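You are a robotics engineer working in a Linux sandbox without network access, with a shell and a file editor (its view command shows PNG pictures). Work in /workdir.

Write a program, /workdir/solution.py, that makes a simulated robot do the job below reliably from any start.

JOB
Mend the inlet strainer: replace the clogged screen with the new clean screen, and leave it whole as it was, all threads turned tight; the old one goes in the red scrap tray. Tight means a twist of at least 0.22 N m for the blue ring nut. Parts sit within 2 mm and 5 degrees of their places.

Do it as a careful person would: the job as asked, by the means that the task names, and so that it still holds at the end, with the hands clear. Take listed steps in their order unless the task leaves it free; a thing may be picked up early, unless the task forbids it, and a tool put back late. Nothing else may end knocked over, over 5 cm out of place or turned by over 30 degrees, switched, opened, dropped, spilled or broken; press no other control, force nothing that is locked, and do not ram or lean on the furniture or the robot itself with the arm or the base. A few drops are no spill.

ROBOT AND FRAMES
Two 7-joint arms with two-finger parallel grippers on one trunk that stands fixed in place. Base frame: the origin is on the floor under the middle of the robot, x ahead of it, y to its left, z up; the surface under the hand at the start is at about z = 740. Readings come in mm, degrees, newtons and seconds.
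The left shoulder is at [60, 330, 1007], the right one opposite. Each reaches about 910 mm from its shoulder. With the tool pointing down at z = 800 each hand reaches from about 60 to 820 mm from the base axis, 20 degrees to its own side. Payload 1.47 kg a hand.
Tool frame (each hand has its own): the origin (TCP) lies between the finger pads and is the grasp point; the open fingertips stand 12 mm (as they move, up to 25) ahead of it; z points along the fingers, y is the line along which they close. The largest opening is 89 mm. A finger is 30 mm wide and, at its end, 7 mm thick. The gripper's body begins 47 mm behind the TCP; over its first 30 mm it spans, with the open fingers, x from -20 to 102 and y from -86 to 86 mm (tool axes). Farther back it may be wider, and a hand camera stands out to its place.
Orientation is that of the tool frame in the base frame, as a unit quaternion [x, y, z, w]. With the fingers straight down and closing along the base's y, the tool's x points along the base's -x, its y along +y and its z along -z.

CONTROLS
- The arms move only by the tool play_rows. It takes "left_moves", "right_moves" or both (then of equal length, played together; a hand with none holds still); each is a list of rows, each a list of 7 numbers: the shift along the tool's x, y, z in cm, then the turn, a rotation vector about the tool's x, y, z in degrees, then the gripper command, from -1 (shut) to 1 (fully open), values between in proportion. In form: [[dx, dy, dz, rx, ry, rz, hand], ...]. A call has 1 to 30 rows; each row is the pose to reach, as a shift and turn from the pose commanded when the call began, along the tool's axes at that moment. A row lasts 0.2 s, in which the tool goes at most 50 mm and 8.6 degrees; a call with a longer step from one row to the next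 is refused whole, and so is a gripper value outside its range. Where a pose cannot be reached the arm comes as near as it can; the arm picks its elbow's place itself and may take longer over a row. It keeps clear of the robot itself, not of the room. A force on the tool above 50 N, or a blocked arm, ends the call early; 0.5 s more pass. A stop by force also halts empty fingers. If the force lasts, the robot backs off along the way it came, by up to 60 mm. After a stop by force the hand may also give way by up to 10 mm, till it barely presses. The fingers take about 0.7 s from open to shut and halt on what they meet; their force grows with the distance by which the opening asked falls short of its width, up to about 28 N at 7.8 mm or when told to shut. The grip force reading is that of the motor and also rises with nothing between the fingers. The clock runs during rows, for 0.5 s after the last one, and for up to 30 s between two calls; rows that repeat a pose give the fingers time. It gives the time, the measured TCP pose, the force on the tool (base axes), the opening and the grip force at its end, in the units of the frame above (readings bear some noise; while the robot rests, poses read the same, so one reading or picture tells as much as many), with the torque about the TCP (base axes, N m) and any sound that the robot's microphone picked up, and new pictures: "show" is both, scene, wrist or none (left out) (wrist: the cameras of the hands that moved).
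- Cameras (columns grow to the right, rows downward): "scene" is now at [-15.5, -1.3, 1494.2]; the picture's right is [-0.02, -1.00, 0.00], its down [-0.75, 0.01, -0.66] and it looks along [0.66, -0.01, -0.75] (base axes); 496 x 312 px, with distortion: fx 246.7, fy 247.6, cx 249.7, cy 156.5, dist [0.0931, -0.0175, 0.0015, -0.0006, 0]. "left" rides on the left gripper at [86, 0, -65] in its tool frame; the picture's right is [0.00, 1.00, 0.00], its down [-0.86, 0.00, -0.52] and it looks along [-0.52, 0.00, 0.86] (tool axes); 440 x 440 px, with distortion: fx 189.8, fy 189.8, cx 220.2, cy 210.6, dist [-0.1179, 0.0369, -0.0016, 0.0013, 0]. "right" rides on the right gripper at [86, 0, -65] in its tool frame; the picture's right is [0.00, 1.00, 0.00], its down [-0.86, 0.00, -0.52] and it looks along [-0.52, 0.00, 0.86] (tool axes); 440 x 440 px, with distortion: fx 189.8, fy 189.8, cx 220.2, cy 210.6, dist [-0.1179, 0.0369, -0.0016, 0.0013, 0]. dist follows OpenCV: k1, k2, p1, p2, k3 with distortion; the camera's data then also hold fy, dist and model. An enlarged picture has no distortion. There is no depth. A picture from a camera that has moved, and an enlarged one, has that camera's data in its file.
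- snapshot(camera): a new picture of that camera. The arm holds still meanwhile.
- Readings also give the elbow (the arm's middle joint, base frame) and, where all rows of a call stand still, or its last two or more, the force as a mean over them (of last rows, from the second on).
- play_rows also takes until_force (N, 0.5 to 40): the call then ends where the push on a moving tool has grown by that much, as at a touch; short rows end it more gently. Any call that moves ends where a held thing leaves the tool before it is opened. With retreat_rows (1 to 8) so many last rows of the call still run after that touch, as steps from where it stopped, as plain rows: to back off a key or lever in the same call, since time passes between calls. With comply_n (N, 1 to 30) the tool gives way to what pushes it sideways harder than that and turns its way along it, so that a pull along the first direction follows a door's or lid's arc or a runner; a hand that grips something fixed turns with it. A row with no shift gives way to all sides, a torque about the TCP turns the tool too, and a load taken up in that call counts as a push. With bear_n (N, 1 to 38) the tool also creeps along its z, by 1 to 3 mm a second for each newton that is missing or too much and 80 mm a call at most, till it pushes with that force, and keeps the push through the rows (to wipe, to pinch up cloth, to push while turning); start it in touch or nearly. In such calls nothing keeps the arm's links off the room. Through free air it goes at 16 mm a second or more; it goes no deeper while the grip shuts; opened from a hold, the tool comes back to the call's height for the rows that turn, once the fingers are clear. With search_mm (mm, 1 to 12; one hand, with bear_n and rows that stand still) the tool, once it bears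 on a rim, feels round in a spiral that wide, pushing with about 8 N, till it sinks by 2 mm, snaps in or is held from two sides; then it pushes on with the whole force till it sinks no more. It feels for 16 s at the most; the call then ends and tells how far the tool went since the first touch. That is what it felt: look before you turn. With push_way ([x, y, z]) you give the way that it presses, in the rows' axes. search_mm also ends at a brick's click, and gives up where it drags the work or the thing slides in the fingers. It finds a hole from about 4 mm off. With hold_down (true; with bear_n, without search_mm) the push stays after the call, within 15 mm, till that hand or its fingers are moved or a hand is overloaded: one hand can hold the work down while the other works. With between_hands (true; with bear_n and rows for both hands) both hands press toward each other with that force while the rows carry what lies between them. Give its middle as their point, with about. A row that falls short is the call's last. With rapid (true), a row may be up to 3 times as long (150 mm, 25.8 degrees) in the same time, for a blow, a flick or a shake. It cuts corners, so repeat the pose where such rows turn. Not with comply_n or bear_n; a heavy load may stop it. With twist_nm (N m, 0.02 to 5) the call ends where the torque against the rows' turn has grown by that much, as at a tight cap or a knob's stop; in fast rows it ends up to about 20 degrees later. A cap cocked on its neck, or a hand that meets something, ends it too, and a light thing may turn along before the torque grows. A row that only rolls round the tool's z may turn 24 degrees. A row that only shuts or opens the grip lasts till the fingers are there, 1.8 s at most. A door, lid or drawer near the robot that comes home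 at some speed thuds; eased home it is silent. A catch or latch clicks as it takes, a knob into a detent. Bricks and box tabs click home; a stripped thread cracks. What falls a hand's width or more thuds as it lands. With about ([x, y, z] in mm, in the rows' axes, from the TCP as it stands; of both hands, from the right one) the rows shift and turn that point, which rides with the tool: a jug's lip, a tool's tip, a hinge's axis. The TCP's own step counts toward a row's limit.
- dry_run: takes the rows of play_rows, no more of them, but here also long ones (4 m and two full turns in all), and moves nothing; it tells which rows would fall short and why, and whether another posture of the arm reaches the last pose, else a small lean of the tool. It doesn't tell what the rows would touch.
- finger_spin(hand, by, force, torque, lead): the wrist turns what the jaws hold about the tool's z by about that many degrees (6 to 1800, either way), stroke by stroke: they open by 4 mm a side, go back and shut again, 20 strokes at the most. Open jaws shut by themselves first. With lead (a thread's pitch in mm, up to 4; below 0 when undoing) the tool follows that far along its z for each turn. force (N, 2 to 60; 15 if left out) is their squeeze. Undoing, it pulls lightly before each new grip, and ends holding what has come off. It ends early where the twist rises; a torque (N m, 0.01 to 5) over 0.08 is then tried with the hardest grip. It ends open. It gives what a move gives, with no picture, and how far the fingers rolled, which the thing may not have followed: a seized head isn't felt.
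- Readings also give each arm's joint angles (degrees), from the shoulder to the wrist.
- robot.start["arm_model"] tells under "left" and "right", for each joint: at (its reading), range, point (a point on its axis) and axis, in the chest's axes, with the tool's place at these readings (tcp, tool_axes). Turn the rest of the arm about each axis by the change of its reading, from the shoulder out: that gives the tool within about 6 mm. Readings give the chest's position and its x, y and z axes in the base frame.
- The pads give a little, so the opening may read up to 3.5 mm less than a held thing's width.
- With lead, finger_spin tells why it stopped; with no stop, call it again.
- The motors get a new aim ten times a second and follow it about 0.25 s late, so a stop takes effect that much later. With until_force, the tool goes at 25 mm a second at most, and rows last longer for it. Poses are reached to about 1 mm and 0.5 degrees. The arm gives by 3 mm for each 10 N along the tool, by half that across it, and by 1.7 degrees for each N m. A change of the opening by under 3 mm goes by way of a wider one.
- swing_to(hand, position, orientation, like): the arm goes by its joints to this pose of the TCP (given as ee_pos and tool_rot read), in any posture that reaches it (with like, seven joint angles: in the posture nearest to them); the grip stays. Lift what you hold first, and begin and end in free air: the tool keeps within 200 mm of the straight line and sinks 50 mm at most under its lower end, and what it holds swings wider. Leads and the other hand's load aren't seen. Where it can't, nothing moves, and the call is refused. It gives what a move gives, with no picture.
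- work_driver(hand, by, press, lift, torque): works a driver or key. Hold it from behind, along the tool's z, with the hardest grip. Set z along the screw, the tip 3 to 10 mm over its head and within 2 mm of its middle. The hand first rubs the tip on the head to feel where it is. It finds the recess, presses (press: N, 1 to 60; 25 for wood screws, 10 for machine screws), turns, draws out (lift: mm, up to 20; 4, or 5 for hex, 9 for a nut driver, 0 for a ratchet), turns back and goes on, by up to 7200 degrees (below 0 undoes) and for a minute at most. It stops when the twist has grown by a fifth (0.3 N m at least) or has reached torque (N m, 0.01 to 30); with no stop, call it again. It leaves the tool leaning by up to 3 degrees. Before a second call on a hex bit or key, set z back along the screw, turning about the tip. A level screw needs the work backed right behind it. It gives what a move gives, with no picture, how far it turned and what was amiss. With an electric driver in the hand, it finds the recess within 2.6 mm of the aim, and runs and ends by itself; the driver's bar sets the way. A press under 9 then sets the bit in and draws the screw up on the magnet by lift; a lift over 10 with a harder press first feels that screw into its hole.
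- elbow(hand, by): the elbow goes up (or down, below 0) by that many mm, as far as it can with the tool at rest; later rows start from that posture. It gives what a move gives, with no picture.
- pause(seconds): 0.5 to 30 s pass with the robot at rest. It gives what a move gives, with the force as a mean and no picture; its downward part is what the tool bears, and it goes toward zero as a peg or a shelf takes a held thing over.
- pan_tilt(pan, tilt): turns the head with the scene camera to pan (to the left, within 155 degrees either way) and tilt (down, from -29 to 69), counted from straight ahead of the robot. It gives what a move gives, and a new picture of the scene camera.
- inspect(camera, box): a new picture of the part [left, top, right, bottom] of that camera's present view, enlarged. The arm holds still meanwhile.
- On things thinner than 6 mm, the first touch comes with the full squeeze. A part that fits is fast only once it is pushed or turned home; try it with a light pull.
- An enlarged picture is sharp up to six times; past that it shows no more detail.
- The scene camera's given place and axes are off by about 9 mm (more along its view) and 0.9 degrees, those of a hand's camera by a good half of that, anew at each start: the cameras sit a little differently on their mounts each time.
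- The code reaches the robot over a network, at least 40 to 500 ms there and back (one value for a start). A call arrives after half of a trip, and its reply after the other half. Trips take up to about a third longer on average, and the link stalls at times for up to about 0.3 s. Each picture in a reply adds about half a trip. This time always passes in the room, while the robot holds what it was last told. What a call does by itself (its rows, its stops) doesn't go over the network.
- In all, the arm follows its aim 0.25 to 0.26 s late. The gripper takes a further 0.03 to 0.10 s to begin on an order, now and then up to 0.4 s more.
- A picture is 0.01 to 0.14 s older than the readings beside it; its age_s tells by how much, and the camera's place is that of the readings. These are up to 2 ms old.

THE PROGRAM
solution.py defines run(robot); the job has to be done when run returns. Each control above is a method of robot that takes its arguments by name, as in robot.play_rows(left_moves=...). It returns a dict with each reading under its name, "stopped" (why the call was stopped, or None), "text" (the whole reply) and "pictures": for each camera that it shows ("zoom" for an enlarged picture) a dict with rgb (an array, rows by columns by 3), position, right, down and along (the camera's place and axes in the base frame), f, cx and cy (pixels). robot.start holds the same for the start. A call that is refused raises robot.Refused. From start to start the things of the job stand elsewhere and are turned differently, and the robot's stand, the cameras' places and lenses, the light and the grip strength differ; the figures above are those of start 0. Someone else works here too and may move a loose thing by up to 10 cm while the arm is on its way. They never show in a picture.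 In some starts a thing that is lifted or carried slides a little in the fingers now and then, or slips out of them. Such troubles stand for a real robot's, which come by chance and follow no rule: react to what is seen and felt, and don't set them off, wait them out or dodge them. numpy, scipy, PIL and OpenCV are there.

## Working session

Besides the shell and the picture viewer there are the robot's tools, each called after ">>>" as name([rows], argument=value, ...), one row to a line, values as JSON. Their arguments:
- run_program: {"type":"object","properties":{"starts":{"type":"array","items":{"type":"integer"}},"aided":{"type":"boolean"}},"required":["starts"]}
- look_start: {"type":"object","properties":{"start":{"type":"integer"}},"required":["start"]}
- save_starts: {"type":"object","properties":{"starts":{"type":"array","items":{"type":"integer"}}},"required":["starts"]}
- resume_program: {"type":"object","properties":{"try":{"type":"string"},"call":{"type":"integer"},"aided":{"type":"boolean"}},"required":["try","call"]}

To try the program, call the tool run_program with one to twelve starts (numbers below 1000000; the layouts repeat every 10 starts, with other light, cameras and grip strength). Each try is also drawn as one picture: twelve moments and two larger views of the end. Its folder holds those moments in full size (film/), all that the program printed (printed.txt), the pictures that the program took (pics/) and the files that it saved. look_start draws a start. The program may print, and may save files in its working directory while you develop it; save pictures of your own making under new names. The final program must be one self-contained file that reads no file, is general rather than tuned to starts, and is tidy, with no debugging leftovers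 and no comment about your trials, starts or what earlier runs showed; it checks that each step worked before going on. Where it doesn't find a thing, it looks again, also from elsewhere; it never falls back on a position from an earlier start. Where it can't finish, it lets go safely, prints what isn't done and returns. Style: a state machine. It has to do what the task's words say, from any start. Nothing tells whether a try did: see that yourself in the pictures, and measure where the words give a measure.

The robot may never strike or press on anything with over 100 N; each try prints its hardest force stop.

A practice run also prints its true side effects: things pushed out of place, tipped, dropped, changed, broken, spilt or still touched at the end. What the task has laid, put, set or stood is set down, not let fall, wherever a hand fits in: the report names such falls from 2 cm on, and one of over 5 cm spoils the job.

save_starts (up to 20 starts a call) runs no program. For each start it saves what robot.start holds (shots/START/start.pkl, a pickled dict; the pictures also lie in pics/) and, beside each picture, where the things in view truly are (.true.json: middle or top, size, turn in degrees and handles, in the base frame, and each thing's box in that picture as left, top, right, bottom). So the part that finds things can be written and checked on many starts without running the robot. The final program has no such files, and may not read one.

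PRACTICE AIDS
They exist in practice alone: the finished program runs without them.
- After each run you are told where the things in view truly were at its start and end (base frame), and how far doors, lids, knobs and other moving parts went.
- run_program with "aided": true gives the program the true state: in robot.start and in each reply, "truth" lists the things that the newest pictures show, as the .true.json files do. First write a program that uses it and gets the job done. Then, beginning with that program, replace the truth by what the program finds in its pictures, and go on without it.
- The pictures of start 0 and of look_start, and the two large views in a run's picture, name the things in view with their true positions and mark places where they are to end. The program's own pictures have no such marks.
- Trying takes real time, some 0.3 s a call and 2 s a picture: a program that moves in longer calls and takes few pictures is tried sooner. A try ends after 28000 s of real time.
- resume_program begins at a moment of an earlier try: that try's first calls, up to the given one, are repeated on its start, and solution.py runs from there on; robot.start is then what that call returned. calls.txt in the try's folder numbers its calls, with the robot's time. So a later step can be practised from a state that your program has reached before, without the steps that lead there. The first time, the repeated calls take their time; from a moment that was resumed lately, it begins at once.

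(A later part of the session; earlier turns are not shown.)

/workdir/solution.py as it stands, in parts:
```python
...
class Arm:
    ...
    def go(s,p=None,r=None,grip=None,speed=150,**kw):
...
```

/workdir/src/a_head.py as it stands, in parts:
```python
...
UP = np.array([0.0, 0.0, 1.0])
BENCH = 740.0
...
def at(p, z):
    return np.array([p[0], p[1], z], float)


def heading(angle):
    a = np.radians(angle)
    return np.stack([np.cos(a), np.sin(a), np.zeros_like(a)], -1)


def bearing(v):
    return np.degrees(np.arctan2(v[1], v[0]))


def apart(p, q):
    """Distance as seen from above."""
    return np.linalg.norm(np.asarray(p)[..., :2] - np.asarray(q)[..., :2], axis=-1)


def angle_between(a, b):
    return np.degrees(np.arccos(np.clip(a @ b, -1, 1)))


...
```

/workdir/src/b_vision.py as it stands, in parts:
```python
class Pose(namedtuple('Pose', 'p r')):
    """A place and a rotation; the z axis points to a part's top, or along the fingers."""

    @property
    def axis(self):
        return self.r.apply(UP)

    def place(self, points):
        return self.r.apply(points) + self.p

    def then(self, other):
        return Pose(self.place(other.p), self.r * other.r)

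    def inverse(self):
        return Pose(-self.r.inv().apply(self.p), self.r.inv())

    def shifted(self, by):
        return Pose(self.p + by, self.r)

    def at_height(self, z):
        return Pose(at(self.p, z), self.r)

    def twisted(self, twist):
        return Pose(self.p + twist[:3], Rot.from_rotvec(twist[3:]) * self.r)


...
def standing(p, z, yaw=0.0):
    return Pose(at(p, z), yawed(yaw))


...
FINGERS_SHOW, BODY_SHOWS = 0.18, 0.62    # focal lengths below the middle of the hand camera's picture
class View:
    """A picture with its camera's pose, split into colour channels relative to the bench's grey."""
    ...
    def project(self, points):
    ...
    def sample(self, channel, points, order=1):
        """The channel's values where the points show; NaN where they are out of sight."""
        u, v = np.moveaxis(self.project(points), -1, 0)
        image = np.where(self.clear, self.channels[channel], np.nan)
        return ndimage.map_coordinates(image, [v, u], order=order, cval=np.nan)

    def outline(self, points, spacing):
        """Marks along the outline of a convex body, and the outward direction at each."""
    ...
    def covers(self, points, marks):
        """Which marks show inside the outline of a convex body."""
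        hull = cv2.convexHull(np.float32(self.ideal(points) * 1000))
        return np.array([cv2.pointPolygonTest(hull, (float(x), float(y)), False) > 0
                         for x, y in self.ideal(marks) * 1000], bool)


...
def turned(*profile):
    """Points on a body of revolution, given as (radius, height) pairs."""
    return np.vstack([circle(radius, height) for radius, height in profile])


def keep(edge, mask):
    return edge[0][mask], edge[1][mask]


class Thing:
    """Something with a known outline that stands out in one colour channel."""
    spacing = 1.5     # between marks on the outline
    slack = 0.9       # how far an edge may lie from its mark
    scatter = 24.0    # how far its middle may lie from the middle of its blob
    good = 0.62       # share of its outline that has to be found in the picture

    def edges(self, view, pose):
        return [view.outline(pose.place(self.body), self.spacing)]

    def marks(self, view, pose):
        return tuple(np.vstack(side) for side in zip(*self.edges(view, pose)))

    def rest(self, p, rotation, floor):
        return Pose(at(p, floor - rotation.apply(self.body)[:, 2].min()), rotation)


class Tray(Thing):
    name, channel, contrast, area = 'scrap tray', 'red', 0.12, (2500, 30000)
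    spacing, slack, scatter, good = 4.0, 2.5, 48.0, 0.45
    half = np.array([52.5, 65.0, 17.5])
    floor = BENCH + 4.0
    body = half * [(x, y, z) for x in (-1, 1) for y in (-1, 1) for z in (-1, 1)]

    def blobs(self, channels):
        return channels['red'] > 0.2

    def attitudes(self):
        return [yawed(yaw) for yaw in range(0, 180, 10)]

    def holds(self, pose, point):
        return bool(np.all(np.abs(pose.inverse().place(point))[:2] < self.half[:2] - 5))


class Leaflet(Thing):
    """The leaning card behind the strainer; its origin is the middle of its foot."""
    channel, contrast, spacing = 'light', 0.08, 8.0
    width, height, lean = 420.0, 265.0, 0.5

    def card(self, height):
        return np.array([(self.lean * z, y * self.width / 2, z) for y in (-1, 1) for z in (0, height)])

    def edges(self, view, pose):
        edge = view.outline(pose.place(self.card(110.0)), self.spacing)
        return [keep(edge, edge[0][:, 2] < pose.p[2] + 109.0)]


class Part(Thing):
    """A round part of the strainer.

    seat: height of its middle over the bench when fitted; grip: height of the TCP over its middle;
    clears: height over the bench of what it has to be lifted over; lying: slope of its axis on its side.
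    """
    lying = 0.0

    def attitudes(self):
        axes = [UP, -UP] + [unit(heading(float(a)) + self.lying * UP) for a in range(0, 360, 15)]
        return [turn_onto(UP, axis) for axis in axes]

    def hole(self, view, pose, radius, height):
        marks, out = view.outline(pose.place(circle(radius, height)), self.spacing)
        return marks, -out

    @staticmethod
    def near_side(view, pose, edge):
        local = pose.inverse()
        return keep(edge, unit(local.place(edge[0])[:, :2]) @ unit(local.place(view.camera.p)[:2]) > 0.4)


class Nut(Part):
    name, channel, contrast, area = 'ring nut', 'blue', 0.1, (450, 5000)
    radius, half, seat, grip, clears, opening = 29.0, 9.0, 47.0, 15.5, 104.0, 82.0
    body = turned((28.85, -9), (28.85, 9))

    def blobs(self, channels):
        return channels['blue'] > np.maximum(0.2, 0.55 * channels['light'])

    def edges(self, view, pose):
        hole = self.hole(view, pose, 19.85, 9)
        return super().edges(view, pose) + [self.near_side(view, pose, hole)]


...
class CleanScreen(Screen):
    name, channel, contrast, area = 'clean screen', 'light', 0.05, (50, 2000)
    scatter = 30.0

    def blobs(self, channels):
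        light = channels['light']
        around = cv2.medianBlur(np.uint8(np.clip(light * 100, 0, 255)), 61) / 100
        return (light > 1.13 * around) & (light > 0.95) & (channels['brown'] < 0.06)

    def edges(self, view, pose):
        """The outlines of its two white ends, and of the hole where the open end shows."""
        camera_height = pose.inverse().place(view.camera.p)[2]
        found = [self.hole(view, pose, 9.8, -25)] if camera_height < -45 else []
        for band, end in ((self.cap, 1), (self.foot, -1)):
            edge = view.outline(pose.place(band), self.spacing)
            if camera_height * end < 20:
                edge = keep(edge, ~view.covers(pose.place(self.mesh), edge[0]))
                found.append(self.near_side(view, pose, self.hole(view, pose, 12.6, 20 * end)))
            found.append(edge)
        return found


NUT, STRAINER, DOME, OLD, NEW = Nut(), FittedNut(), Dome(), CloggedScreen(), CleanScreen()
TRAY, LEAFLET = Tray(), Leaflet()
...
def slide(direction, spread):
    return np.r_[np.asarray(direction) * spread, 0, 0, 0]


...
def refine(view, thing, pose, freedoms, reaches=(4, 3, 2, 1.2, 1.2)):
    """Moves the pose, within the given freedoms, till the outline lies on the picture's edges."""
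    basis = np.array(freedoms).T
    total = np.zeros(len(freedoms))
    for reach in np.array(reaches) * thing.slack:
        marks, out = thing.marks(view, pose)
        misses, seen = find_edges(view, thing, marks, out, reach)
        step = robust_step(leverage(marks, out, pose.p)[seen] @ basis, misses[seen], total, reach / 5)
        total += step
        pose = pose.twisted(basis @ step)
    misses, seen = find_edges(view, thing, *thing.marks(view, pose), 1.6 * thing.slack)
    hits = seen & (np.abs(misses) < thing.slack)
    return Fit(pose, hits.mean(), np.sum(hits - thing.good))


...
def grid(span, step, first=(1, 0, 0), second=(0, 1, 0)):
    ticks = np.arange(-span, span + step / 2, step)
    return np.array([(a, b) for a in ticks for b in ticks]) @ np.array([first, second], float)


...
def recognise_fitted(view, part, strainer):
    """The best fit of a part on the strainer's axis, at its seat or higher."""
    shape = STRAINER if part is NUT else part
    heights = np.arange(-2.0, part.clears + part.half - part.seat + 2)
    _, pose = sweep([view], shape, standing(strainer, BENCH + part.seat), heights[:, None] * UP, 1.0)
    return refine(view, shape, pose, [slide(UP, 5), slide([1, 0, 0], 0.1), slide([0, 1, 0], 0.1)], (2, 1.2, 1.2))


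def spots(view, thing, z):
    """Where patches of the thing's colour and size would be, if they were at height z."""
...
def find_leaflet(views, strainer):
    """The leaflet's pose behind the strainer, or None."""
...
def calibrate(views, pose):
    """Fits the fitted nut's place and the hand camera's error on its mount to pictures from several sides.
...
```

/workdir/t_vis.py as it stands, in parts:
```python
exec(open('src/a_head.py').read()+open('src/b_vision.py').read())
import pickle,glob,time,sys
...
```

```bash
cd /workdir && python3 - <<'E'
s=open('src/b_vision.py').read()
s=s.replace("slide([1, 0, 0], 0.1), slide([0, 1, 0], 0.1)], (2, 1.2, 1.2))","slide([1, 0, 0], 0.25), slide([0, 1, 0], 0.25)], (2, 1.2, 1.2))")
s=s.replace('''    def rest(self, p, rotation, floor):''','''    def plausible(self, view, pose):
        return True

    def rest(self, p, rotation, floor):''')
s=s.replace('''    def edges(self, view, pose):
        """The outlines of its two white ends''','''    def plausible(self, view, pose):
        """The clogged screen has the same shape, but is brown."""
        return np.mean(view.sample('brown', pose.place(turned((8, -10), (8, 10), (8, 24)))) < 0.06) > 0.5

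    def edges(self, view, pose):
        """The outlines of its two white ends''')
s=s.replace("hits = seen & (np.abs(misses) < thing.slack)","hits = seen & (np.abs(misses) < thing.slack) & thing.plausible(view, pose)")
open('src/b_vision.py','w').write(s)
E
cat > src/c_motion.py <<'E'


# ---------------------------------------------------------------- the left arm and its camera

SHOULDER = np.array([60.0, 330.0, 1007.0])
WIDE_OPEN = 89.0
ROLLS = np.arange(25, 336, 10)    # yaws, counted from straight out of the shoulder, that the wrist allows
PITCHES = (-34.0, 60.0)           # beyond these, the camera or the wrist would meet the bench


class Mishap(Exception):
    """A step did not work out; it may be tried again."""


class Unsafe(Exception):
    """Going on could do harm."""


def tool_pose(p, yaw, pitch=0.0):
    """The fingers close level; the camera looks along the heading yaw, and pitch lifts its side."""
    return Pose(np.array(p, float), Rot.from_euler('ZY', [yaw, 180 + pitch], degrees=True))


def yaw_of(tool):
    return bearing(tool.r.apply([0, 1, 0])) - 90


def pitch_of(tool):
    x, _, z = tool.r.inv().apply(UP)
    return np.degrees(np.arctan2(x, -z))


def outward(p):
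    return bearing(p - SHOULDER)


def roll_of(tool):
    return (yaw_of(tool) - outward(tool.p)) % 360


def in_reach(tool):
    """Whether the wrist stays short of the arm's full stretch and of the ends of its roll."""
    x, y, z = tool.inverse().place(SHOULDER)
    return np.hypot(np.hypot(x, y) - 76, z + 247) < 638 and ROLLS[0] - 4 < roll_of(tool) < ROLLS[-1] + 4


def finger_depth(opening, pitch):
    """How far the fingers reach below the TCP."""
    ahead = np.interp(opening, [27, 38, 58, 72, 89], [25, 24, 21.5, 18, 12])
    return ahead * np.cos(np.radians(pitch)) + 15 * abs(np.sin(np.radians(pitch)))


def clearances(tool, opening, points):
    """Each point's distance from the fingertips, knuckles, body and wrist; below 0 inside them."""
    gap = opening / 2
    low = np.array([(-15, gap, 0), (-18, gap, -47), (-20, -86, -77), (-50, -86, -130), (-55, -55, -320)])
    high = np.array([(15, gap + 12, 25), (18, gap + 40, 0), (102, 86, -47), (110, 86, -77), (55, 55, -130)])
    local = tool.inverse().place(points)
    local[:, 1] = np.abs(local[:, 1])
    beyond = np.maximum(low - local[:, None], local[:, None] - high)
    return (np.linalg.norm(np.maximum(beyond, 0), axis=2) + np.minimum(beyond.max(2), 0)).min(1)


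def between(start, goal, share):
    turn = (goal.r * start.r.inv()).as_rotvec()
    return start.twisted(share * np.r_[goal.p - start.p, turn])


class Arm:
    """Moves the left hand by poses in the base frame, and notices when a held part is lost."""

    def __init__(self, robot):
        self.robot = robot
        self.opening = WIDE_OPEN
        self.held = None       # the part in the fingers
        self.in_hand = None    # its pose in the tool's frame
        self.read(robot.start)
        self.aim, self.aim_known = self.pose, False

    def read(self, reply):
        self.pose = Pose(np.array(reply['left_ee_pos']), Rot.from_quat(reply['left_tool_rot']))
        self.width = reply['left_gripper_width']
        self.stopped = reply['stopped'] or ''
        self.text = reply['text']
        wrist = reply['left_joint angles'][6] + 180
        self.roll = wrist + wrapped(roll_of(self.pose) - wrist)

    def call(self, control, **arguments):
        """Runs a control after which only the readings tell where the hand is aimed."""
        self.read(control(**arguments))
        self.aim, self.aim_known = self.pose, False

    def grips(self, part):
        return -5 < self.width - 2 * part.radius < 2.5

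    def check_hold(self):
        if self.held and not self.grips(self.held):
            raise Mishap(f'the {self.held.name} is not between the fingers')

    def rows(self, poses):
        steps = [self.aim.inverse().then(pose) for pose in poses]
        grip = 2 * self.opening / WIDE_OPEN - 1
        return [np.r_[step.p / 10, step.r.as_rotvec(degrees=True), grip].tolist() for step in steps]

    def can_follow(self, path):
        return 'fall short' not in self.robot.dry_run(left_moves=self.rows(path))['text']

    def follow(self, path, speed=160.0, **guard):
        """Goes through the poses, starting and ending gently. Returns whether the guard ended the move."""
        path = [self.aim] + list(path)
        legs = [max(np.linalg.norm(b.p - a.p) / speed * 5, np.degrees((b.r * a.r.inv()).magnitude()) / 5.3, 1e-3)
                for a, b in zip(path, path[1:])]
        ends = np.cumsum([0.0] + legs)
        count = int(ends[-1]) + 3
        run = ends[-1] * (1 - np.cos(np.pi * np.arange(1, count + 1) / count)) / 2
        places = np.interp(run, ends, np.arange(len(path))).clip(0, len(legs) - 1e-9)
        poses = [between(path[int(k)], path[int(k) + 1], k % 1) for k in places]
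        for first in range(0, count, 30):
            batch = poses[first:first + 30]
            self.read(self.robot.play_rows(left_moves=self.rows(batch), **guard))
            self.aim = batch[-1]
            strayed = np.linalg.norm(self.pose.p - self.aim.p) > 10 or (self.pose.r * self.aim.r.inv()).magnitude() > 0.07
            if self.stopped or strayed:
                self.aim, self.aim_known = self.pose, False
                self.check_hold()
                if 'as was asked' in self.stopped:
                    return True
                raise Mishap(self.stopped or 'the arm fell short of its aim')
        self.aim = self.aim.shifted((self.pose.p - self.aim.p) * (0.3 if self.aim_known else 1.0))
        self.aim_known = True
        self.check_hold()
        return False

    def glide(self, goal, speed=120.0):
        self.follow([goal], speed)

    def probe(self, goal, speed, force):
        """Moves toward the goal and tells whether it touched something on the way."""
        return self.follow([goal], speed, until_force=force)

    def feel_in(self):
        """Presses down lightly and feels round for the way in."""
        self.call(self.robot.play_rows, left_moves=self.rows([self.aim] * 3), bear_n=8, search_mm=4,
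                  push_way=self.aim.r.inv().apply(-UP).tolist())
        self.check_hold()

    def swing(self, goal):
        """Goes to a pose in free air, with the elbow up."""
        self.call(self.robot.swing_to, hand='left', position=goal.p.tolist(), orientation=goal.r.as_quat().tolist(),
                  like=[-outward(goal.p), 0, 0, 110, 0, 70, roll_of(goal) - 180])
        if self.stopped:
            raise Mishap(self.stopped)
        self.aim, self.aim_known = goal, True

    def set_opening(self, opening):
        self.opening = min(opening, WIDE_OPEN)
        self.read(self.robot.play_rows(left_moves=self.rows([self.aim])))

    def hold(self, part, pose):
        """Shuts the fingers on the part at that pose; they centre it between them."""
        self.set_opening(0.0)
        local = self.pose.inverse().then(pose)
        self.held = part
        self.in_hand = Pose(local.p * [1, 0, 1], Rot.from_euler('y', np.arctan2(local.axis[0], local.axis[2])))
        self.check_hold()

    def let_go(self):
        part, self.held = self.held, None
        self.set_opening(2 * part.radius + 16)

    def spin(self, **arguments):
        """Turns what is between the fingers; returns how far they rolled."""
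        reply = self.robot.finger_spin(hand='left', **arguments)
        self.read(reply)
        self.aim, self.aim_known, self.opening = self.pose, False, self.width
        return abs(reply['fingers rolled'])

    def rest(self, seconds):
        self.read(self.robot.pause(seconds=seconds))


class Eye:
    """The camera on the left hand."""
    mount = Pose(np.array([86.0, 0.0, -65.0]), Rot.from_euler('YZ', [-31.14, 90], degrees=True))

    def __init__(self, robot, arm):
        self.robot, self.arm = robot, arm
        self.correction = Pose(np.zeros(3), Rot.identity())
        self.balance(robot.start['pictures']['left'])

    def balance(self, picture):
        """Takes the bench's grey from a picture that shows mostly bench."""
        self.grey = np.median(picture['rgb'][20:180, 60:380], axis=(0, 1))
        self.finder = View(picture, self.mount, self.grey)

    def view(self, picture, hidden_from=BODY_SHOWS):
        axes = Rot.from_matrix(np.c_[picture['right'], picture['down'], picture['along']])
        camera = Pose(self.arm.pose.place(self.mount.p), axes)
        return View(picture, camera.then(self.correction), self.grey, hidden_from)

    def snapshot(self):
        return self.robot.snapshot(camera='left')['pictures']['left']

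    def wide(self, hidden_from=BODY_SHOWS):
        return self.view(self.snapshot(), hidden_from)

    def close(self, point, radius=48.0):
        """An enlarged view of what lies round a point."""
        self.finder.camera = self.arm.pose.then(self.mount)
        size = len(self.finder.clear)
        depth = self.finder.camera.inverse().place(point)[2]
        half = np.clip(radius * self.finder.focal[0] / depth, size / 12 + 1, size / 2)
        middle = np.clip(self.finder.project(point), half, size - half)
        box = [int(edge) for edge in np.r_[middle - half, middle + half]]
        return self.view(self.robot.inspect(camera='left', box=box)['pictures']['zoom'])
E
cat > src/d_job.py <<'E'


# ---------------------------------------------------------------- what stands where, and ways round it

class Bench:
    """The last seen poses of the things on the bench."""
    housing = np.vstack([grid(48, 8) * [0.75, 1, 0] + 6 * UP, turned((24, 25), (23, 50), (9, 56)),
                         [(x, y, 28) for x in (-7, 7) for y in range(-60, 61, 8)]])

    def __init__(self):
        self.strainer = None    # the point of the bench under its axis
        self.overview = None
        self.poses = {}

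    def fitted(self, pose):
        return apart(pose.p, self.strainer) < 8

    def seat(self, part):
        return self.strainer + part.seat * UP

    def in_tray(self, point):
        return TRAY in self.poses and TRAY.holds(self.poses[TRAY], point)

    def floor(self, point):
        return TRAY.floor if self.in_tray(point) else BENCH

    def printed(self, view, point):
        """Whether what seems to be at the point is only a drawing on the leaflet."""
        leaflet = self.poses[LEAFLET]
        return leaflet.inverse().place(point)[0] > 15 and view.covers(leaflet.place(LEAFLET.surface), point[None])[0]

    def obstacles(self, but=None):
        found = [pose.place(thing.surface) for thing, pose in self.poses.items() if thing is not but]
        return found + [self.housing + self.strainer]

    def skyline(self):
        """A height that clears all but the leaflet."""
        return max([BENCH + 60] + [points[:, 2].max() for points in self.obstacles(but=LEAFLET)]) + 18

    def cheapest(self, options, opening, but=None):
        """Of (tool pose, cost) pairs, the best pose that is in reach and keeps the hand off other things."""
        obstacles, ranked = self.obstacles(but), []
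        for tool, cost in options:
            if in_reach(tool) and in_reach(tool.at_height(BENCH + 150)):
                room = np.array([clearances(tool, opening, points).min() for points in obstacles])
                if room.min() > 1:
                    ranked.append((cost + 0.2 * np.sum(np.maximum(20 - room, 0) ** 2), tool))
        if not ranked:
            raise Mishap('the hand has no clear way to the place')
        return min(ranked, key=lambda option: option[0])[1]

    def bare(self, point):
        light = self.overview.sample('light', point + grid(45, 7.5))
        return light.max() < 1.3 * light.min()

    def free_place(self, stretch):
        """A bare spot near the strainer with room round it, about so far from the shoulder."""
        others = np.vstack(self.obstacles())
        places = [p for p in self.strainer + grid(280, 20) if p[0] <= self.strainer[0] and self.bare(p)]
        if not places:
            raise Mishap('no bare spot shows on the bench')
        return min(places, key=lambda p: 4 * max(0, 130 - apart(others, p).min()) + apart(p, self.strainer)
                   + abs(apart(p, SHOULDER) - stretch))


def lean_of(axis):
    """The signed angle from upright of a held part with this axis, when the fingers point down."""
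    return np.degrees(np.arctan2(-axis[0], -axis[2]))


def resting_pitch(part, lean):
    """The tool's pitch at which a held part can be set down nearest to upright, and its tilt then."""
    on_side = 90 - np.degrees(part.lying)
    for tilt in (0, on_side, -on_side, 180):
        pitch = wrapped(tilt - lean)
        if PITCHES[0] - 3 <= pitch <= PITCHES[1] + 3:
            return np.clip(pitch, *PITCHES), tilt
    raise Mishap(f'the {part.name} cannot be set down as it is held')


# ---------------------------------------------------------------- finding, taking and placing parts

class Worker:
    lookout = np.array([480.0, 120.0, 1000.0])

    def __init__(self, robot):
        self.robot = robot
        self.arm = Arm(robot)
        self.eye = Eye(robot, self.arm)
        self.bench = Bench()

    # -- getting about

    def cruising(self, tool):
        """The tool's pose, at a height where neither the hand nor its load meets anything."""
        points = np.array([(-15, 0, 25), (15, 0, 25), (102, 0, -47), (-50, 0, -77)])
        if self.arm.held:
            points = np.vstack([points, self.arm.in_hand.place(self.arm.held.body)])
        return tool.at_height(max(tool.p[2], self.bench.skyline() - tool.r.apply(points)[:, 2].min()))

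    def rise(self, speed=100.0):
        goal = self.cruising(self.arm.aim)
        if goal.p[2] > self.arm.aim.p[2] + 3:
            self.arm.glide(goal, speed)

    def route(self, goal, bow):
        """Poses from here to the goal that keep the wrist within its range, bowed toward the robot."""
        start = self.arm.aim
        turn = roll_of(goal) + outward(goal.p) - self.arm.roll - outward(start.p)
        return [self.cruising(tool_pose(start.p + k * (goal.p - start.p) - [bow * np.sin(np.pi * k), 0, 0],
                                        yaw_of(start) + k * turn, (1 - k) * pitch_of(start) + k * pitch_of(goal)))
                for k in np.linspace(0, 1, 17)[1:]]

    def travel(self, goal):
        """Takes the hand to above the goal, over the things on the bench and round the leaflet."""
        self.rise()
        obstacles = np.vstack(self.bench.obstacles())
        for bow in (0, 50, 110, 180):
            route = self.route(self.cruising(goal), bow)
            room = [clearances(tool, WIDE_OPEN, obstacles).min() for tool in route]
            if min(room) >= min(15, room[0] - 2, room[-1] - 2) and self.arm.can_follow(route):
                self.arm.follow(route)
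                return
        raise Mishap('the arm has no clear way to the place')

    def effort(self, tool):
        return 0.05 * abs(roll_of(tool) - self.arm.roll) + 0.5 * abs(pitch_of(tool))

    # -- looking

    def stations(self):
        """Moves the camera from one viewpoint to the next, beginning where it is."""
        yield
        for x, y, roll in ((-140, 0, 25), (-60, -130, 70), (-60, 150, 310), (-60, 0, 190), (-170, -200, 25)):
            p = self.bench.strainer + [x, y, 230]
            self.travel(tool_pose(p, outward(p) + roll))
            yield

    def spy(self, thing, near):
        """The thing's pose, if a fresh picture shows it near that point."""
        if thing is TRAY:
            fits = [recognise(self.eye.wide(), TRAY, near, BENCH)]
        else:
            view = self.eye.close(near)
            fits = [recognise(view, thing, near, self.bench.floor(near))]
            seat_taken = thing is NEW and OLD in self.bench.poses and self.bench.fitted(self.bench.poses[OLD])
            if apart(near, self.bench.strainer) < 90 and not seat_taken:
                fits.append(recognise_fitted(view, thing, self.bench.strainer))
        best = max(fits, key=lambda fit: fit.evidence)
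        return best.pose if best.quality >= thing.good else None

    def search(self, thing):
        """Looks for the thing from one viewpoint after another."""
        self.bench.poses.pop(thing, None)
        for _ in self.stations():
            view = self.eye.wide()
            for spot in sorted(spots(view, thing, BENCH + thing.shows_at), key=lambda p: apart(p, view.camera.p)):
                if apart(spot, self.bench.strainer) < 450 and not self.bench.printed(view, spot):
                    pose = self.spy(thing, spot)
                    if pose:
                        self.bench.poses[thing] = pose
                        return pose
        raise Mishap(f'the {thing.name} is nowhere to be seen')

    def locate(self, thing):
        return self.bench.poses.get(thing) or self.search(thing)

    def confirm(self, thing, point, within=15.0):
        """Checks that the thing is at the point, and returns its pose as seen now."""
        self.bench.poses.pop(thing, None)
        pose = self.spy(thing, point)
        if pose:
            self.bench.poses[thing] = pose
        if not pose or np.linalg.norm(pose.p - point) > within:
            raise Mishap(f'the {thing.name} is not where it should be')
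        return pose

    # -- taking

    def grasp(self, part, pose, yaw, pitch):
        on_end = abs(pose.axis[2]) > 0.7
        lowest = self.bench.floor(pose.p) + 3 + finger_depth(2 * part.radius, pitch)
        middle = self.bench.strainer if self.bench.fitted(pose) else pose.p
        return tool_pose(at(middle, max(pose.p[2] + part.grip * on_end, lowest)), yaw, pitch)

    def choose_grasp(self, part, pose, pitches):
        """The grasp that is easiest, and that lets the part be brought nearest to upright."""
        on_end = abs(pose.axis[2]) > 0.7
        options = []
        for yaw in outward(pose.p) + ROLLS if on_end else bearing(pose.axis) + np.array([0, 180]):
            for pitch in pitches:
                tool = self.grasp(part, pose, yaw, pitch)
                _, tilt = resting_pitch(part, lean_of(tool.r.inv().apply(pose.axis)))
                options.append((tool, self.effort(tool) + abs(tilt)))
        return self.bench.cheapest(options, part.opening, but=part)

    def reach_for(self, part, pitches):
        """Brings the open fingers round the part, looking again on the way down."""
        pose = self.locate(part)
        tool = self.choose_grasp(part, pose, pitches)
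        self.arm.opening = part.opening
        self.travel(tool)
        pose = self.confirm(part, pose.p)
        tool = self.grasp(part, pose, yaw_of(tool), pitch_of(tool))
        just_over = pose.place(part.body)[:, 2].max() + 6 + finger_depth(part.opening, pitch_of(tool))
        self.arm.glide(tool.at_height(just_over))
        pose = self.confirm(part, pose.p)
        tool = self.grasp(part, pose, yaw_of(tool), pitch_of(tool))
        if self.arm.follow([tool.at_height(just_over), tool], 22, until_force=5):
            raise Mishap(f'the fingers met something beside the {part.name}')
        return pose

    def take(self, part, pitches=(0, 20, 35, *PITCHES)):
        pose = self.reach_for(part, pitches)
        del self.bench.poses[part]
        self.arm.hold(part, pose)
        self.lift_from(pose)

    def lift_from(self, pose):
        self.rise(40 if self.bench.fitted(pose) else 100)

    # -- placing

    def holding_at(self, point, yaw, pitch):
        """The tool's pose that puts the middle of the held part at the point."""
        tool = tool_pose(point, yaw, pitch)
        return tool.shifted(-tool.r.apply(self.arm.in_hand.p))

    def choose_hold(self, point, pitch, rolls=ROLLS):
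        tools = [self.holding_at(point, outward(point) + roll, pitch) for roll in rolls]
        return self.bench.cheapest([(tool, self.effort(tool)) for tool in tools], 2 * self.arm.held.radius + 16)

    def resting_on(self, point, pitch, rolls=ROLLS):
        """The tool's pose at which the held part rests on the bench or the tray's floor."""
        attitude = tool_pose(point, 0, pitch).r * self.arm.in_hand.r
        return self.choose_hold(self.arm.held.rest(point, attitude, self.bench.floor(point)).p, pitch, rolls)

    def set_down(self, tool):
        """From above that pose, lowers the held part till it touches, and lets go."""
        self.arm.glide(tool.shifted(14 * UP))
        if not self.arm.probe(tool.shifted(-8 * UP), 10, 3):
            raise Mishap(f'nothing bears the {self.arm.held.name}')
        return self.leave(tool.place(self.arm.in_hand.p))

    def leave(self, point):
        part = self.arm.held
        self.bench.poses[part] = self.arm.pose.then(self.arm.in_hand)
        self.arm.let_go()
        self.rise()
        return self.confirm(part, point, within=25)

    def park(self):
        """Sets the held part on a free spot: upright, or else lying with its top toward the robot."""
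        pitch, tilt = resting_pitch(self.arm.held, lean_of(self.arm.in_hand.axis))
        rolls = ROLLS[np.cos(np.radians(ROLLS)) * np.sign(tilt) < -0.5] if 0 < abs(tilt) < 180 else ROLLS
        if pitch > 40:
            rolls = ROLLS[np.abs(ROLLS - 180) < 50]
        tool = self.resting_on(self.bench.free_place(500 + max(pitch, 0)), pitch, rolls)
        self.travel(tool)
        return self.set_down(tool)

    def take_upright(self, part):
        """Takes the part from where it stands, first standing it up if it has fallen over."""
        for _ in range(4):
            upright = self.locate(part).axis[2] > 0.7
            self.take(part)
            if upright:
                return
            self.park()
        raise Mishap(f'the {part.name} will not stand up')

    def insert(self):
        """Lowers the held part onto its seat on the strainer, and lets go. Returns how far over it it sits."""
        part, arm = self.arm.held, self.arm
        pitch, _ = resting_pitch(part, lean_of(arm.in_hand.axis))
        seat = self.bench.seat(part) + part.thread * UP
        home = self.choose_hold(seat, pitch)
        entry = BENCH + part.clears + part.half - seat[2]
        self.travel(home)
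        arm.glide(home.shifted((entry + 8) * UP), 40)
        for _ in range(3):
            arm.probe(home.shifted(-4 * UP), 14, 5)
            if arm.pose.p[2] < home.p[2] + 1.5:
                break
            before = arm.pose.p[2]
            arm.feel_in()
            if arm.pose.p[2] < home.p[2] + 1.5 or arm.pose.p[2] > before - 1:
                break
        if arm.pose.p[2] > home.p[2] + 7:
            raise Mishap(f'the {part.name} does not go onto its seat')
        return self.leave(seat).p[2] - seat[2]


# ---------------------------------------------------------------- the job

class Job(Worker):
    """A state machine. Each state checks its own result and returns the next state."""
    attempts = 6
    pitch_of_thread = 3.0
    tight = 0.35    # N m, with a margin over the 0.22 that is asked for

    def __init__(self, robot):
        super().__init__(robot)
        self.undone = ['the clogged screen is not in the scrap tray', 'the clean screen is not fitted',
                       'the strainer is not closed and tight again']

    def run(self):
        state, failures = self.make_room, Counter()
        while state:
            try:
                if failures[state]:
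                    self.recover()
                state = state()
            except (Mishap, Unsafe, self.robot.Refused) as trouble:
                failures[state] += 1
                if isinstance(trouble, Unsafe) or failures[state] >= self.attempts:
                    state = self.give_up(trouble)

    def recover(self):
        """Gets the hand empty and into free air."""
        arm = self.arm
        arm.rest(1.5)
        if arm.held and arm.width < 12:
            arm.held = None
        if self.bench.strainer is not None:
            if arm.held and not arm.grips(arm.held):
                arm.let_go()
            self.rise(40)
            if arm.held:
                self.park()

    def give_up(self, trouble):
        for step in (self.recover, self.recover, self.withdraw):
            try:
                step()
            except (Mishap, self.robot.Refused) as further:
                print(f'While letting go: {further}.')
        print(f'Stopped, because {trouble}. Not done: {"; ".join(self.undone) or "drawing the hand back"}.')

    def make_room(self):
        """The right hand goes up and aside, so that the left has the whole bench."""
        aside = tool_pose([520, -280, 1150], -30)
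        reply = self.robot.swing_to(hand='right', position=aside.p.tolist(), orientation=aside.r.as_quat().tolist(),
                                    like=[6, 0, 0, 95, 0, 85, -140])
        if reply['stopped']:
            raise Unsafe(reply['stopped'])
        return self.find_strainer

    def find_strainer(self):
        """The strainer is the nearest blue ring on a housing; those farther off are drawn on its leaflet."""
        for shift in ([0, 0, 0], [-40, -140, 0], [0, 160, 0], [-140, 0, 40]):
            p = self.lookout + shift
            self.arm.swing(tool_pose(p, outward(p) + 25))
            self.eye.balance(self.eye.snapshot())
            self.bench.overview = self.eye.wide(FINGERS_SHOW)
            self.arm.glide(tool_pose(p, outward(p) + 25, -30))
            view = self.eye.wide(FINGERS_SHOW)
            for spot in sorted(spots(view, STRAINER, BENCH + NUT.seat), key=lambda spot: spot[0]):
                spot = spot + 12 * heading(bearing(spot - view.camera.p))
                fit = recognise(self.eye.close(spot, 60), STRAINER, spot, BENCH + NUT.seat - NUT.half)
                leaflet = find_leaflet([view], fit.pose.p) if fit.quality >= STRAINER.good else None
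                if leaflet:
                    self.bench.poses[LEAFLET] = leaflet
                    self.place_strainer(fit.pose.p)
                    return self.measure_strainer
        raise Mishap('the strainer is nowhere to be seen')

    def place_strainer(self, point):
        self.bench.strainer = at(point, BENCH)
        self.bench.poses.update({part: standing(point, BENCH + part.seat) for part in (NUT, DOME, OLD)})

    def measure_strainer(self):
        """Pictures from three sides give the strainer's axis, and the camera's error on its mount."""
        axis, views = self.bench.strainer, []
        for roll, height in ((25, 185), (25, 148), (110, 148), (195, 148)):
            self.travel(tool_pose(axis + height * UP, outward(axis) + roll))
            views.append(self.eye.close(axis + (NUT.seat + NUT.half) * UP))
        fit, correction = calibrate(views, self.bench.poses[NUT])
        if fit.quality < 0.8:
            raise Mishap('the pictures of the strainer do not agree')
        self.eye.correction = self.eye.correction.then(correction)
        self.place_strainer(fit.pose.p)
        return self.find_supplies

    def find_supplies(self):
        self.locate(TRAY)
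        self.locate(NEW)
        return self.remove_nut

    def remove_nut(self):
        arm = self.arm
        if self.bench.fitted(self.locate(NUT)):
            pose = self.reach_for(NUT, [0])
            del self.bench.poses[NUT]
            arm.spin(by=-1440, force=40, lead=-self.pitch_of_thread)
            if 'come off' not in arm.stopped:
                arm.set_opening(NUT.opening)
                raise Mishap('the ring nut has not come off its thread')
            arm.hold(NUT, pose.at_height(arm.pose.p[2] - NUT.grip - 1))
            self.lift_from(pose)
            self.park()
        return self.remove_dome

    def remove_dome(self):
        if self.bench.fitted(self.locate(DOME)):
            self.take(DOME, [0])
            self.park()
        return self.scrap_screen

    def scrap_screen(self):
        tray = self.locate(TRAY)
        over = at(tray.p + 25 * heading(outward(tray.p)), BENCH + 150)
        pitches = [pitch for pitch in (0, 20, 35, 50) if in_reach(tool_pose(over, outward(over) + 180, pitch))]
        self.take(OLD, pitches)
        pitch = pitch_of(self.arm.aim)
        self.travel(self.resting_on(tray.p, pitch))
        tray = self.confirm(TRAY, tray.p)
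        tool = self.resting_on(tray.p, pitch)
        self.travel(tool)
        self.arm.glide(tool.shifted(42 * UP))
        self.confirm(TRAY, tray.p)
        if not self.bench.in_tray(self.set_down(tool).p):
            raise Mishap('the clogged screen is not in the tray')
        self.undone.pop(0)
        return self.fit_screen

    def fit(self, part, play):
        self.take_upright(part)
        if self.insert() > play:
            raise Mishap(f'the {part.name} sits too high')

    def fit_screen(self):
        self.fit(NEW, 3.0)
        self.undone.pop(0)
        return self.fit_dome

    def fit_dome(self):
        self.fit(DOME, 2.2)
        return self.fit_nut

    def fit_nut(self):
        self.fit(NUT, 4.0)
        return self.tighten

    def tighten(self):
        arm = self.arm
        self.reach_for(NUT, [0])
        arm.spin(by=1440, force=30, lead=self.pitch_of_thread, torque=self.tight)
        tight = 'rose to the torque' in arm.stopped
        arm.set_opening(NUT.opening)
        self.rise()
        self.confirm(NUT, self.bench.seat(NUT), within=1.8)
        if not tight:
            raise Mishap('the ring nut is not tight')
        self.undone.pop(0)
        return self.withdraw

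    def withdraw(self):
        if self.bench.strainer is not None:
            self.travel(tool_pose(self.lookout, outward(self.lookout) + np.clip(self.arm.roll, 60, 300)))


def run(robot):
    Job(robot).run()
E
python3 - <<'E'
s=open('/workdir/src/a_head.py').read()
s=s.replace('''def apart(''','''def wrapped(angle):
    return (angle + 180) % 360 - 180


def apart(''')
open('/workdir/src/a_head.py','w').write(s)
s=open('/workdir/src/b_vision.py').read()
s=s.replace('''    good = 0.62 ''','''    shows_at = 25.0   # height of that blob over the bench
    good = 0.62 ''')
s=s.replace('''    def edges(self, view, pose):
        return [view.outline(pose.place(self.body), self.spacing)]
''','''    @property
    def surface(self):
        """Points that the hand has to keep away from."""
        return self.body

    def edges(self, view, pose):
        return [view.outline(pose.place(self.body), self.spacing)]
''')
s=s.replace('''for z in (-1, 1)]

    def blobs''','''for z in (-1, 1)]
    surface = half * [(*xy, 1) for side in (-1, 1) for k in np.linspace(-1, 1, 17) for xy in ((side, k), (k, side))]

    def blobs''')
s=s.replace('''    width, height, lean = 420.0, 265.0, 0.5

    def card(self, height):
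        return np.array([(self.lean * z, y * self.width / 2, z) for y in (-1, 1) for z in (0, height)])

    def edges(self, view, pose):
        edge = view.outline(pose.place(self.card(110.0)), self.spacing)
        return [keep(edge, edge[0][:, 2] < pose.p[2] + 109.0)]''','''    body = np.array([(z / 2, y, z) for y in range(-210, 211, 15) for z in range(0, 271, 15)])

    def edges(self, view, pose):
        return [keep(edge, edge[0][:, 2] < BENCH + 110) for edge in super().edges(view, pose)]''')
s=s.replace('''    lying = 0.0
''','''    lying = thread = 0.0
''').replace('''lying: slope of its axis on its side.''','''lying: slope of its axis on its side;
    thread: how far over its seat it rests before it is turned.''')
s=s.replace('''    body = turned((28.85, -9), (28.85, 9))''','''    thread, shows_at = 6.0, 10.0
    body = turned((28.85, -9), (28.85, 9))''')
s=s.replace("    scatter = 30.0\n","    scatter, shows_at = 30.0, 35.0\n")
open('/workdir/src/b_vision.py','w').write(s)
E
cat > src/z_dev.py <<'E'


# ---------------- development wrapper
import pickle as _pk, traceback as _tb, time as _time
np.set_printoptions(suppress=True, precision=1, linewidth=200)
_LOG=open('log.txt','w'); _T={}; _REC=[]; _J=[None]; _N=[0]
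_NM={'clean screen':NEW,'clear strainer dome':DOME,'blue ring nut':NUT,'clogged screen':OLD,'red scrap tray':TRAY}
def _log(*a): print(*a,file=_LOG,flush=True)
class _Proxy:
    def __init__(s,r): s._r=r; s.start=r.start; s.Refused=r.Refused; s.aided=bool(r.start.get('truth')); s._tr(r.start)
    def _tr(s,rep):
        for t in rep.get('truth') or []:
            if 'centre' in t and t['name'] in _NM:
                n=_NM[t['name']]; c=np.array(t['centre'])
                if n in _T and _J[0] and n is not _J[0].arm.held and np.linalg.norm(c-_T[n][0])>8: _log('  ** MOVED',n.name,_T[n][0],c,t['tilt'])
                _T[n]=(c,t['tilt'],t['yaw'])
    def __getattr__(s,name):
        f=getattr(s._r,name)
        def g(**kw):
            arm=_J[0].arm
            if s.aided and name=='play_rows' and arm.held: kw['show']='wrist'
            _N[0]+=1
            try: rep=f(**kw)
            except s.Refused as e: _log('!! REFUSED',name,e); raise
            s._tr(rep)
            if name in('snapshot','inspect'):
                pic=list(rep['pictures'].values())[0]
            elif name=='dry_run':
                if 'short' in rep['text']: _log('   dry',rep['text'][:200])
            else:
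                p=np.array(rep['left_ee_pos']); P=Pose(p,Rot.from_quat(rep['left_tool_rot']))
                ex=[l for l in rep['text'].split('\n') if not l.startswith(('left_', 'right_', 'chest', 'head ', 'time_s','stopped'))]
                h=''
                if arm.held and s.aided and name=='play_rows': h=f"inhand err {P.inverse().place(_T[arm.held][0])-arm.in_hand.p} t{_T[arm.held][1]}"
                _log('  ',_N[0],name[:5],*[k for k in kw if k in('until_force','search_mm')],rep['time_s'],p,'y%.0f p%.1f J%.0f'%(yaw_of(P),pitch_of(P),rep['left_joint angles'][6]),'f',np.array(rep['left_ft_force']),'w',rep['left_gripper_width'],h,(rep['stopped'] or '').replace('the force on the tool changed by as much as was asked','TOUCH')[:(38 if 'as was asked' in (rep['stopped'] or '') else 300)],ex or '')
            return rep
        return g
def _wrap(cls,name,before=None,after=None):
    f=getattr(cls,name)
    def g(self,*a,**k):
        if before: before(self,*a)
        r=f(self,*a,**k)
        if after: after(self,r,*a)
        return r
    g.__name__=name; setattr(cls,name,g)
for _n in 'recover give_up make_room find_strainer measure_strainer find_supplies remove_nut remove_dome scrap_screen fit_screen fit_dome fit_nut tighten withdraw'.split():
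    if hasattr(Job,_n): _wrap(Job,_n,before=lambda s,*a,n=_n:_log('==',n))
def _seen(s,r,th,near): _log('  spy',th.name,near,'->',r and (r.p,round(angle_between(r.axis,UP))),'q',_Q[:],*(['err',r.p-_T[th][0]] if r and th in _T else []))
_Q=[]
_wrap(Worker,'spy',before=lambda *a:_Q.clear(),after=_seen)
def _q(f):
    def g(*a,**k):
        r=f(*a,**k); _Q.append(round(float(r.quality),2)); return r
    return g
recognise=_q(recognise); recognise_fitted=_q(recognise_fitted)
_wrap(Job,'find_strainer',after=lambda s,r:_log('  strainer',s.bench.strainer,_Q,'leaf',s.bench.poses[LEAFLET].p,s.bench.poses[LEAFLET].r.as_rotvec(degrees=True)))
_wrap(Job,'measure_strainer',after=lambda s,r:_log('  strainer',s.bench.strainer,s.eye.correction.p))
_wrap(Eye,'view',after=lambda s,v,pic,*a:_REC.append(dict(n=_N[0],pic=pic,cam=(v.camera.p,v.camera.r.as_quat()),grey=s.grey,tool=(s.arm.pose.p,s.arm.pose.r.as_quat()),held=s.arm.held and (s.arm.held.name,s.arm.in_hand.p,s.arm.in_hand.r.as_quat()),truth={k.name:t for k,t in _T.items()})))
def _mi(s,*a): _log('!! MISHAP',*a); Exception.__init__(s,*a)
Mishap.__init__=_mi
def run(robot):
    try:
        _J[0]=Job(_Proxy(robot)); _J[0].run(); _log('END',_J[0].undone,'cpu',round(_time.process_time()))
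    except Exception: _log('!! CRASH',_tb.format_exc()); raise
    finally: _pk.dump(_REC,open('rec.pkl','wb'))
E
cat > build.sh <<'E'
#!/bin/bash
cd /workdir/src && cat a_head.py b_vision.py c_motion.py d_job.py "$@" > ../solution.py && cd /tmp && python3 -c "exec(open('/workdir/solution.py').read())" && wc -l /workdir/solution.py
E
chmod +x build.sh; ./build.sh z_dev.py; df -h /workdir | tail -1
```

```text
1225 /workdir/solution.py
/dev/vda        252G  2.6G   79G   4% /
```

>>> run_program(starts=[1,7], aided=true)

```text
start 1: the program ran to its end; ended at 396 s after 175 calls; force stops 0; side effects: none; picture: runs/011_start1/film.png
truly, at the start (base frame, mm): clean screen middle [561.0, 27.0, 765.0], turned 38.0 degrees; clear strainer dome middle [600.0, 110.0, 815.0], turned -90.0 degrees; blue ring nut middle [600.0, 110.0, 787.0], turned -90.0 degrees; clogged screen middle [600.0, 110.0, 811.0], turned -90.0 degrees; red scrap tray top [760.0, -83.0, 744.0], turned -72.0 degrees
truly, at the end (base frame, mm): clean screen middle [600.0, 110.0, 811.0], turned 47.0 degrees; clear strainer dome middle [600.0, 110.0, 815.0], turned -91.0 degrees; blue ring nut middle [600.0, 110.0, 787.0], turned -9.0 degrees; clogged screen middle [760.0, -83.0, 769.0], turned 141.0 degrees; red scrap tray top [760.0, -83.0, 744.0], turned -72.0 degrees; strainer leaflet middle [798.0, 235.0, 873.0], turned -100.0 degrees; red scrap tray middle [760.0, -83.0, 757.0], turned -72.0 degrees

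start 7: the program ran to its end; ended at 320 s after 132 calls; force stops 0; side effects: none; picture: runs/011_start7/film.png
truly, at the start (base frame, mm): clean screen middle [710.0, 42.0, 765.0], turned -64.0 degrees; clear strainer dome middle [600.0, 110.0, 815.0], turned -90.0 degrees; blue ring nut middle [600.0, 110.0, 787.0], turned -90.0 degrees; clogged screen middle [600.0, 110.0, 811.0], turned -90.0 degrees; red scrap tray top [461.0, -74.0, 744.0], turned -101.0 degrees; red scrap tray middle [461.0, -74.0, 757.0], turned -101.0 degrees
truly, at the end (base frame, mm): clean screen middle [600.0, 110.0, 811.0], turned -61.0 degrees; clear strainer dome middle [600.0, 110.0, 815.0], turned -89.0 degrees; blue ring nut middle [600.0, 110.0, 787.0], turned -78.0 degrees; clogged screen middle [460.0, -75.0, 769.0], turned -113.0 degrees; red scrap tray top [461.0, -74.0, 744.0], turned -101.0 degrees; red scrap tray middle [461.0, -74.0, 757.0], turned -101.0 degrees; strainer leaflet middle [896.0, 134.0, 873.0], turned -89.0 degrees
```

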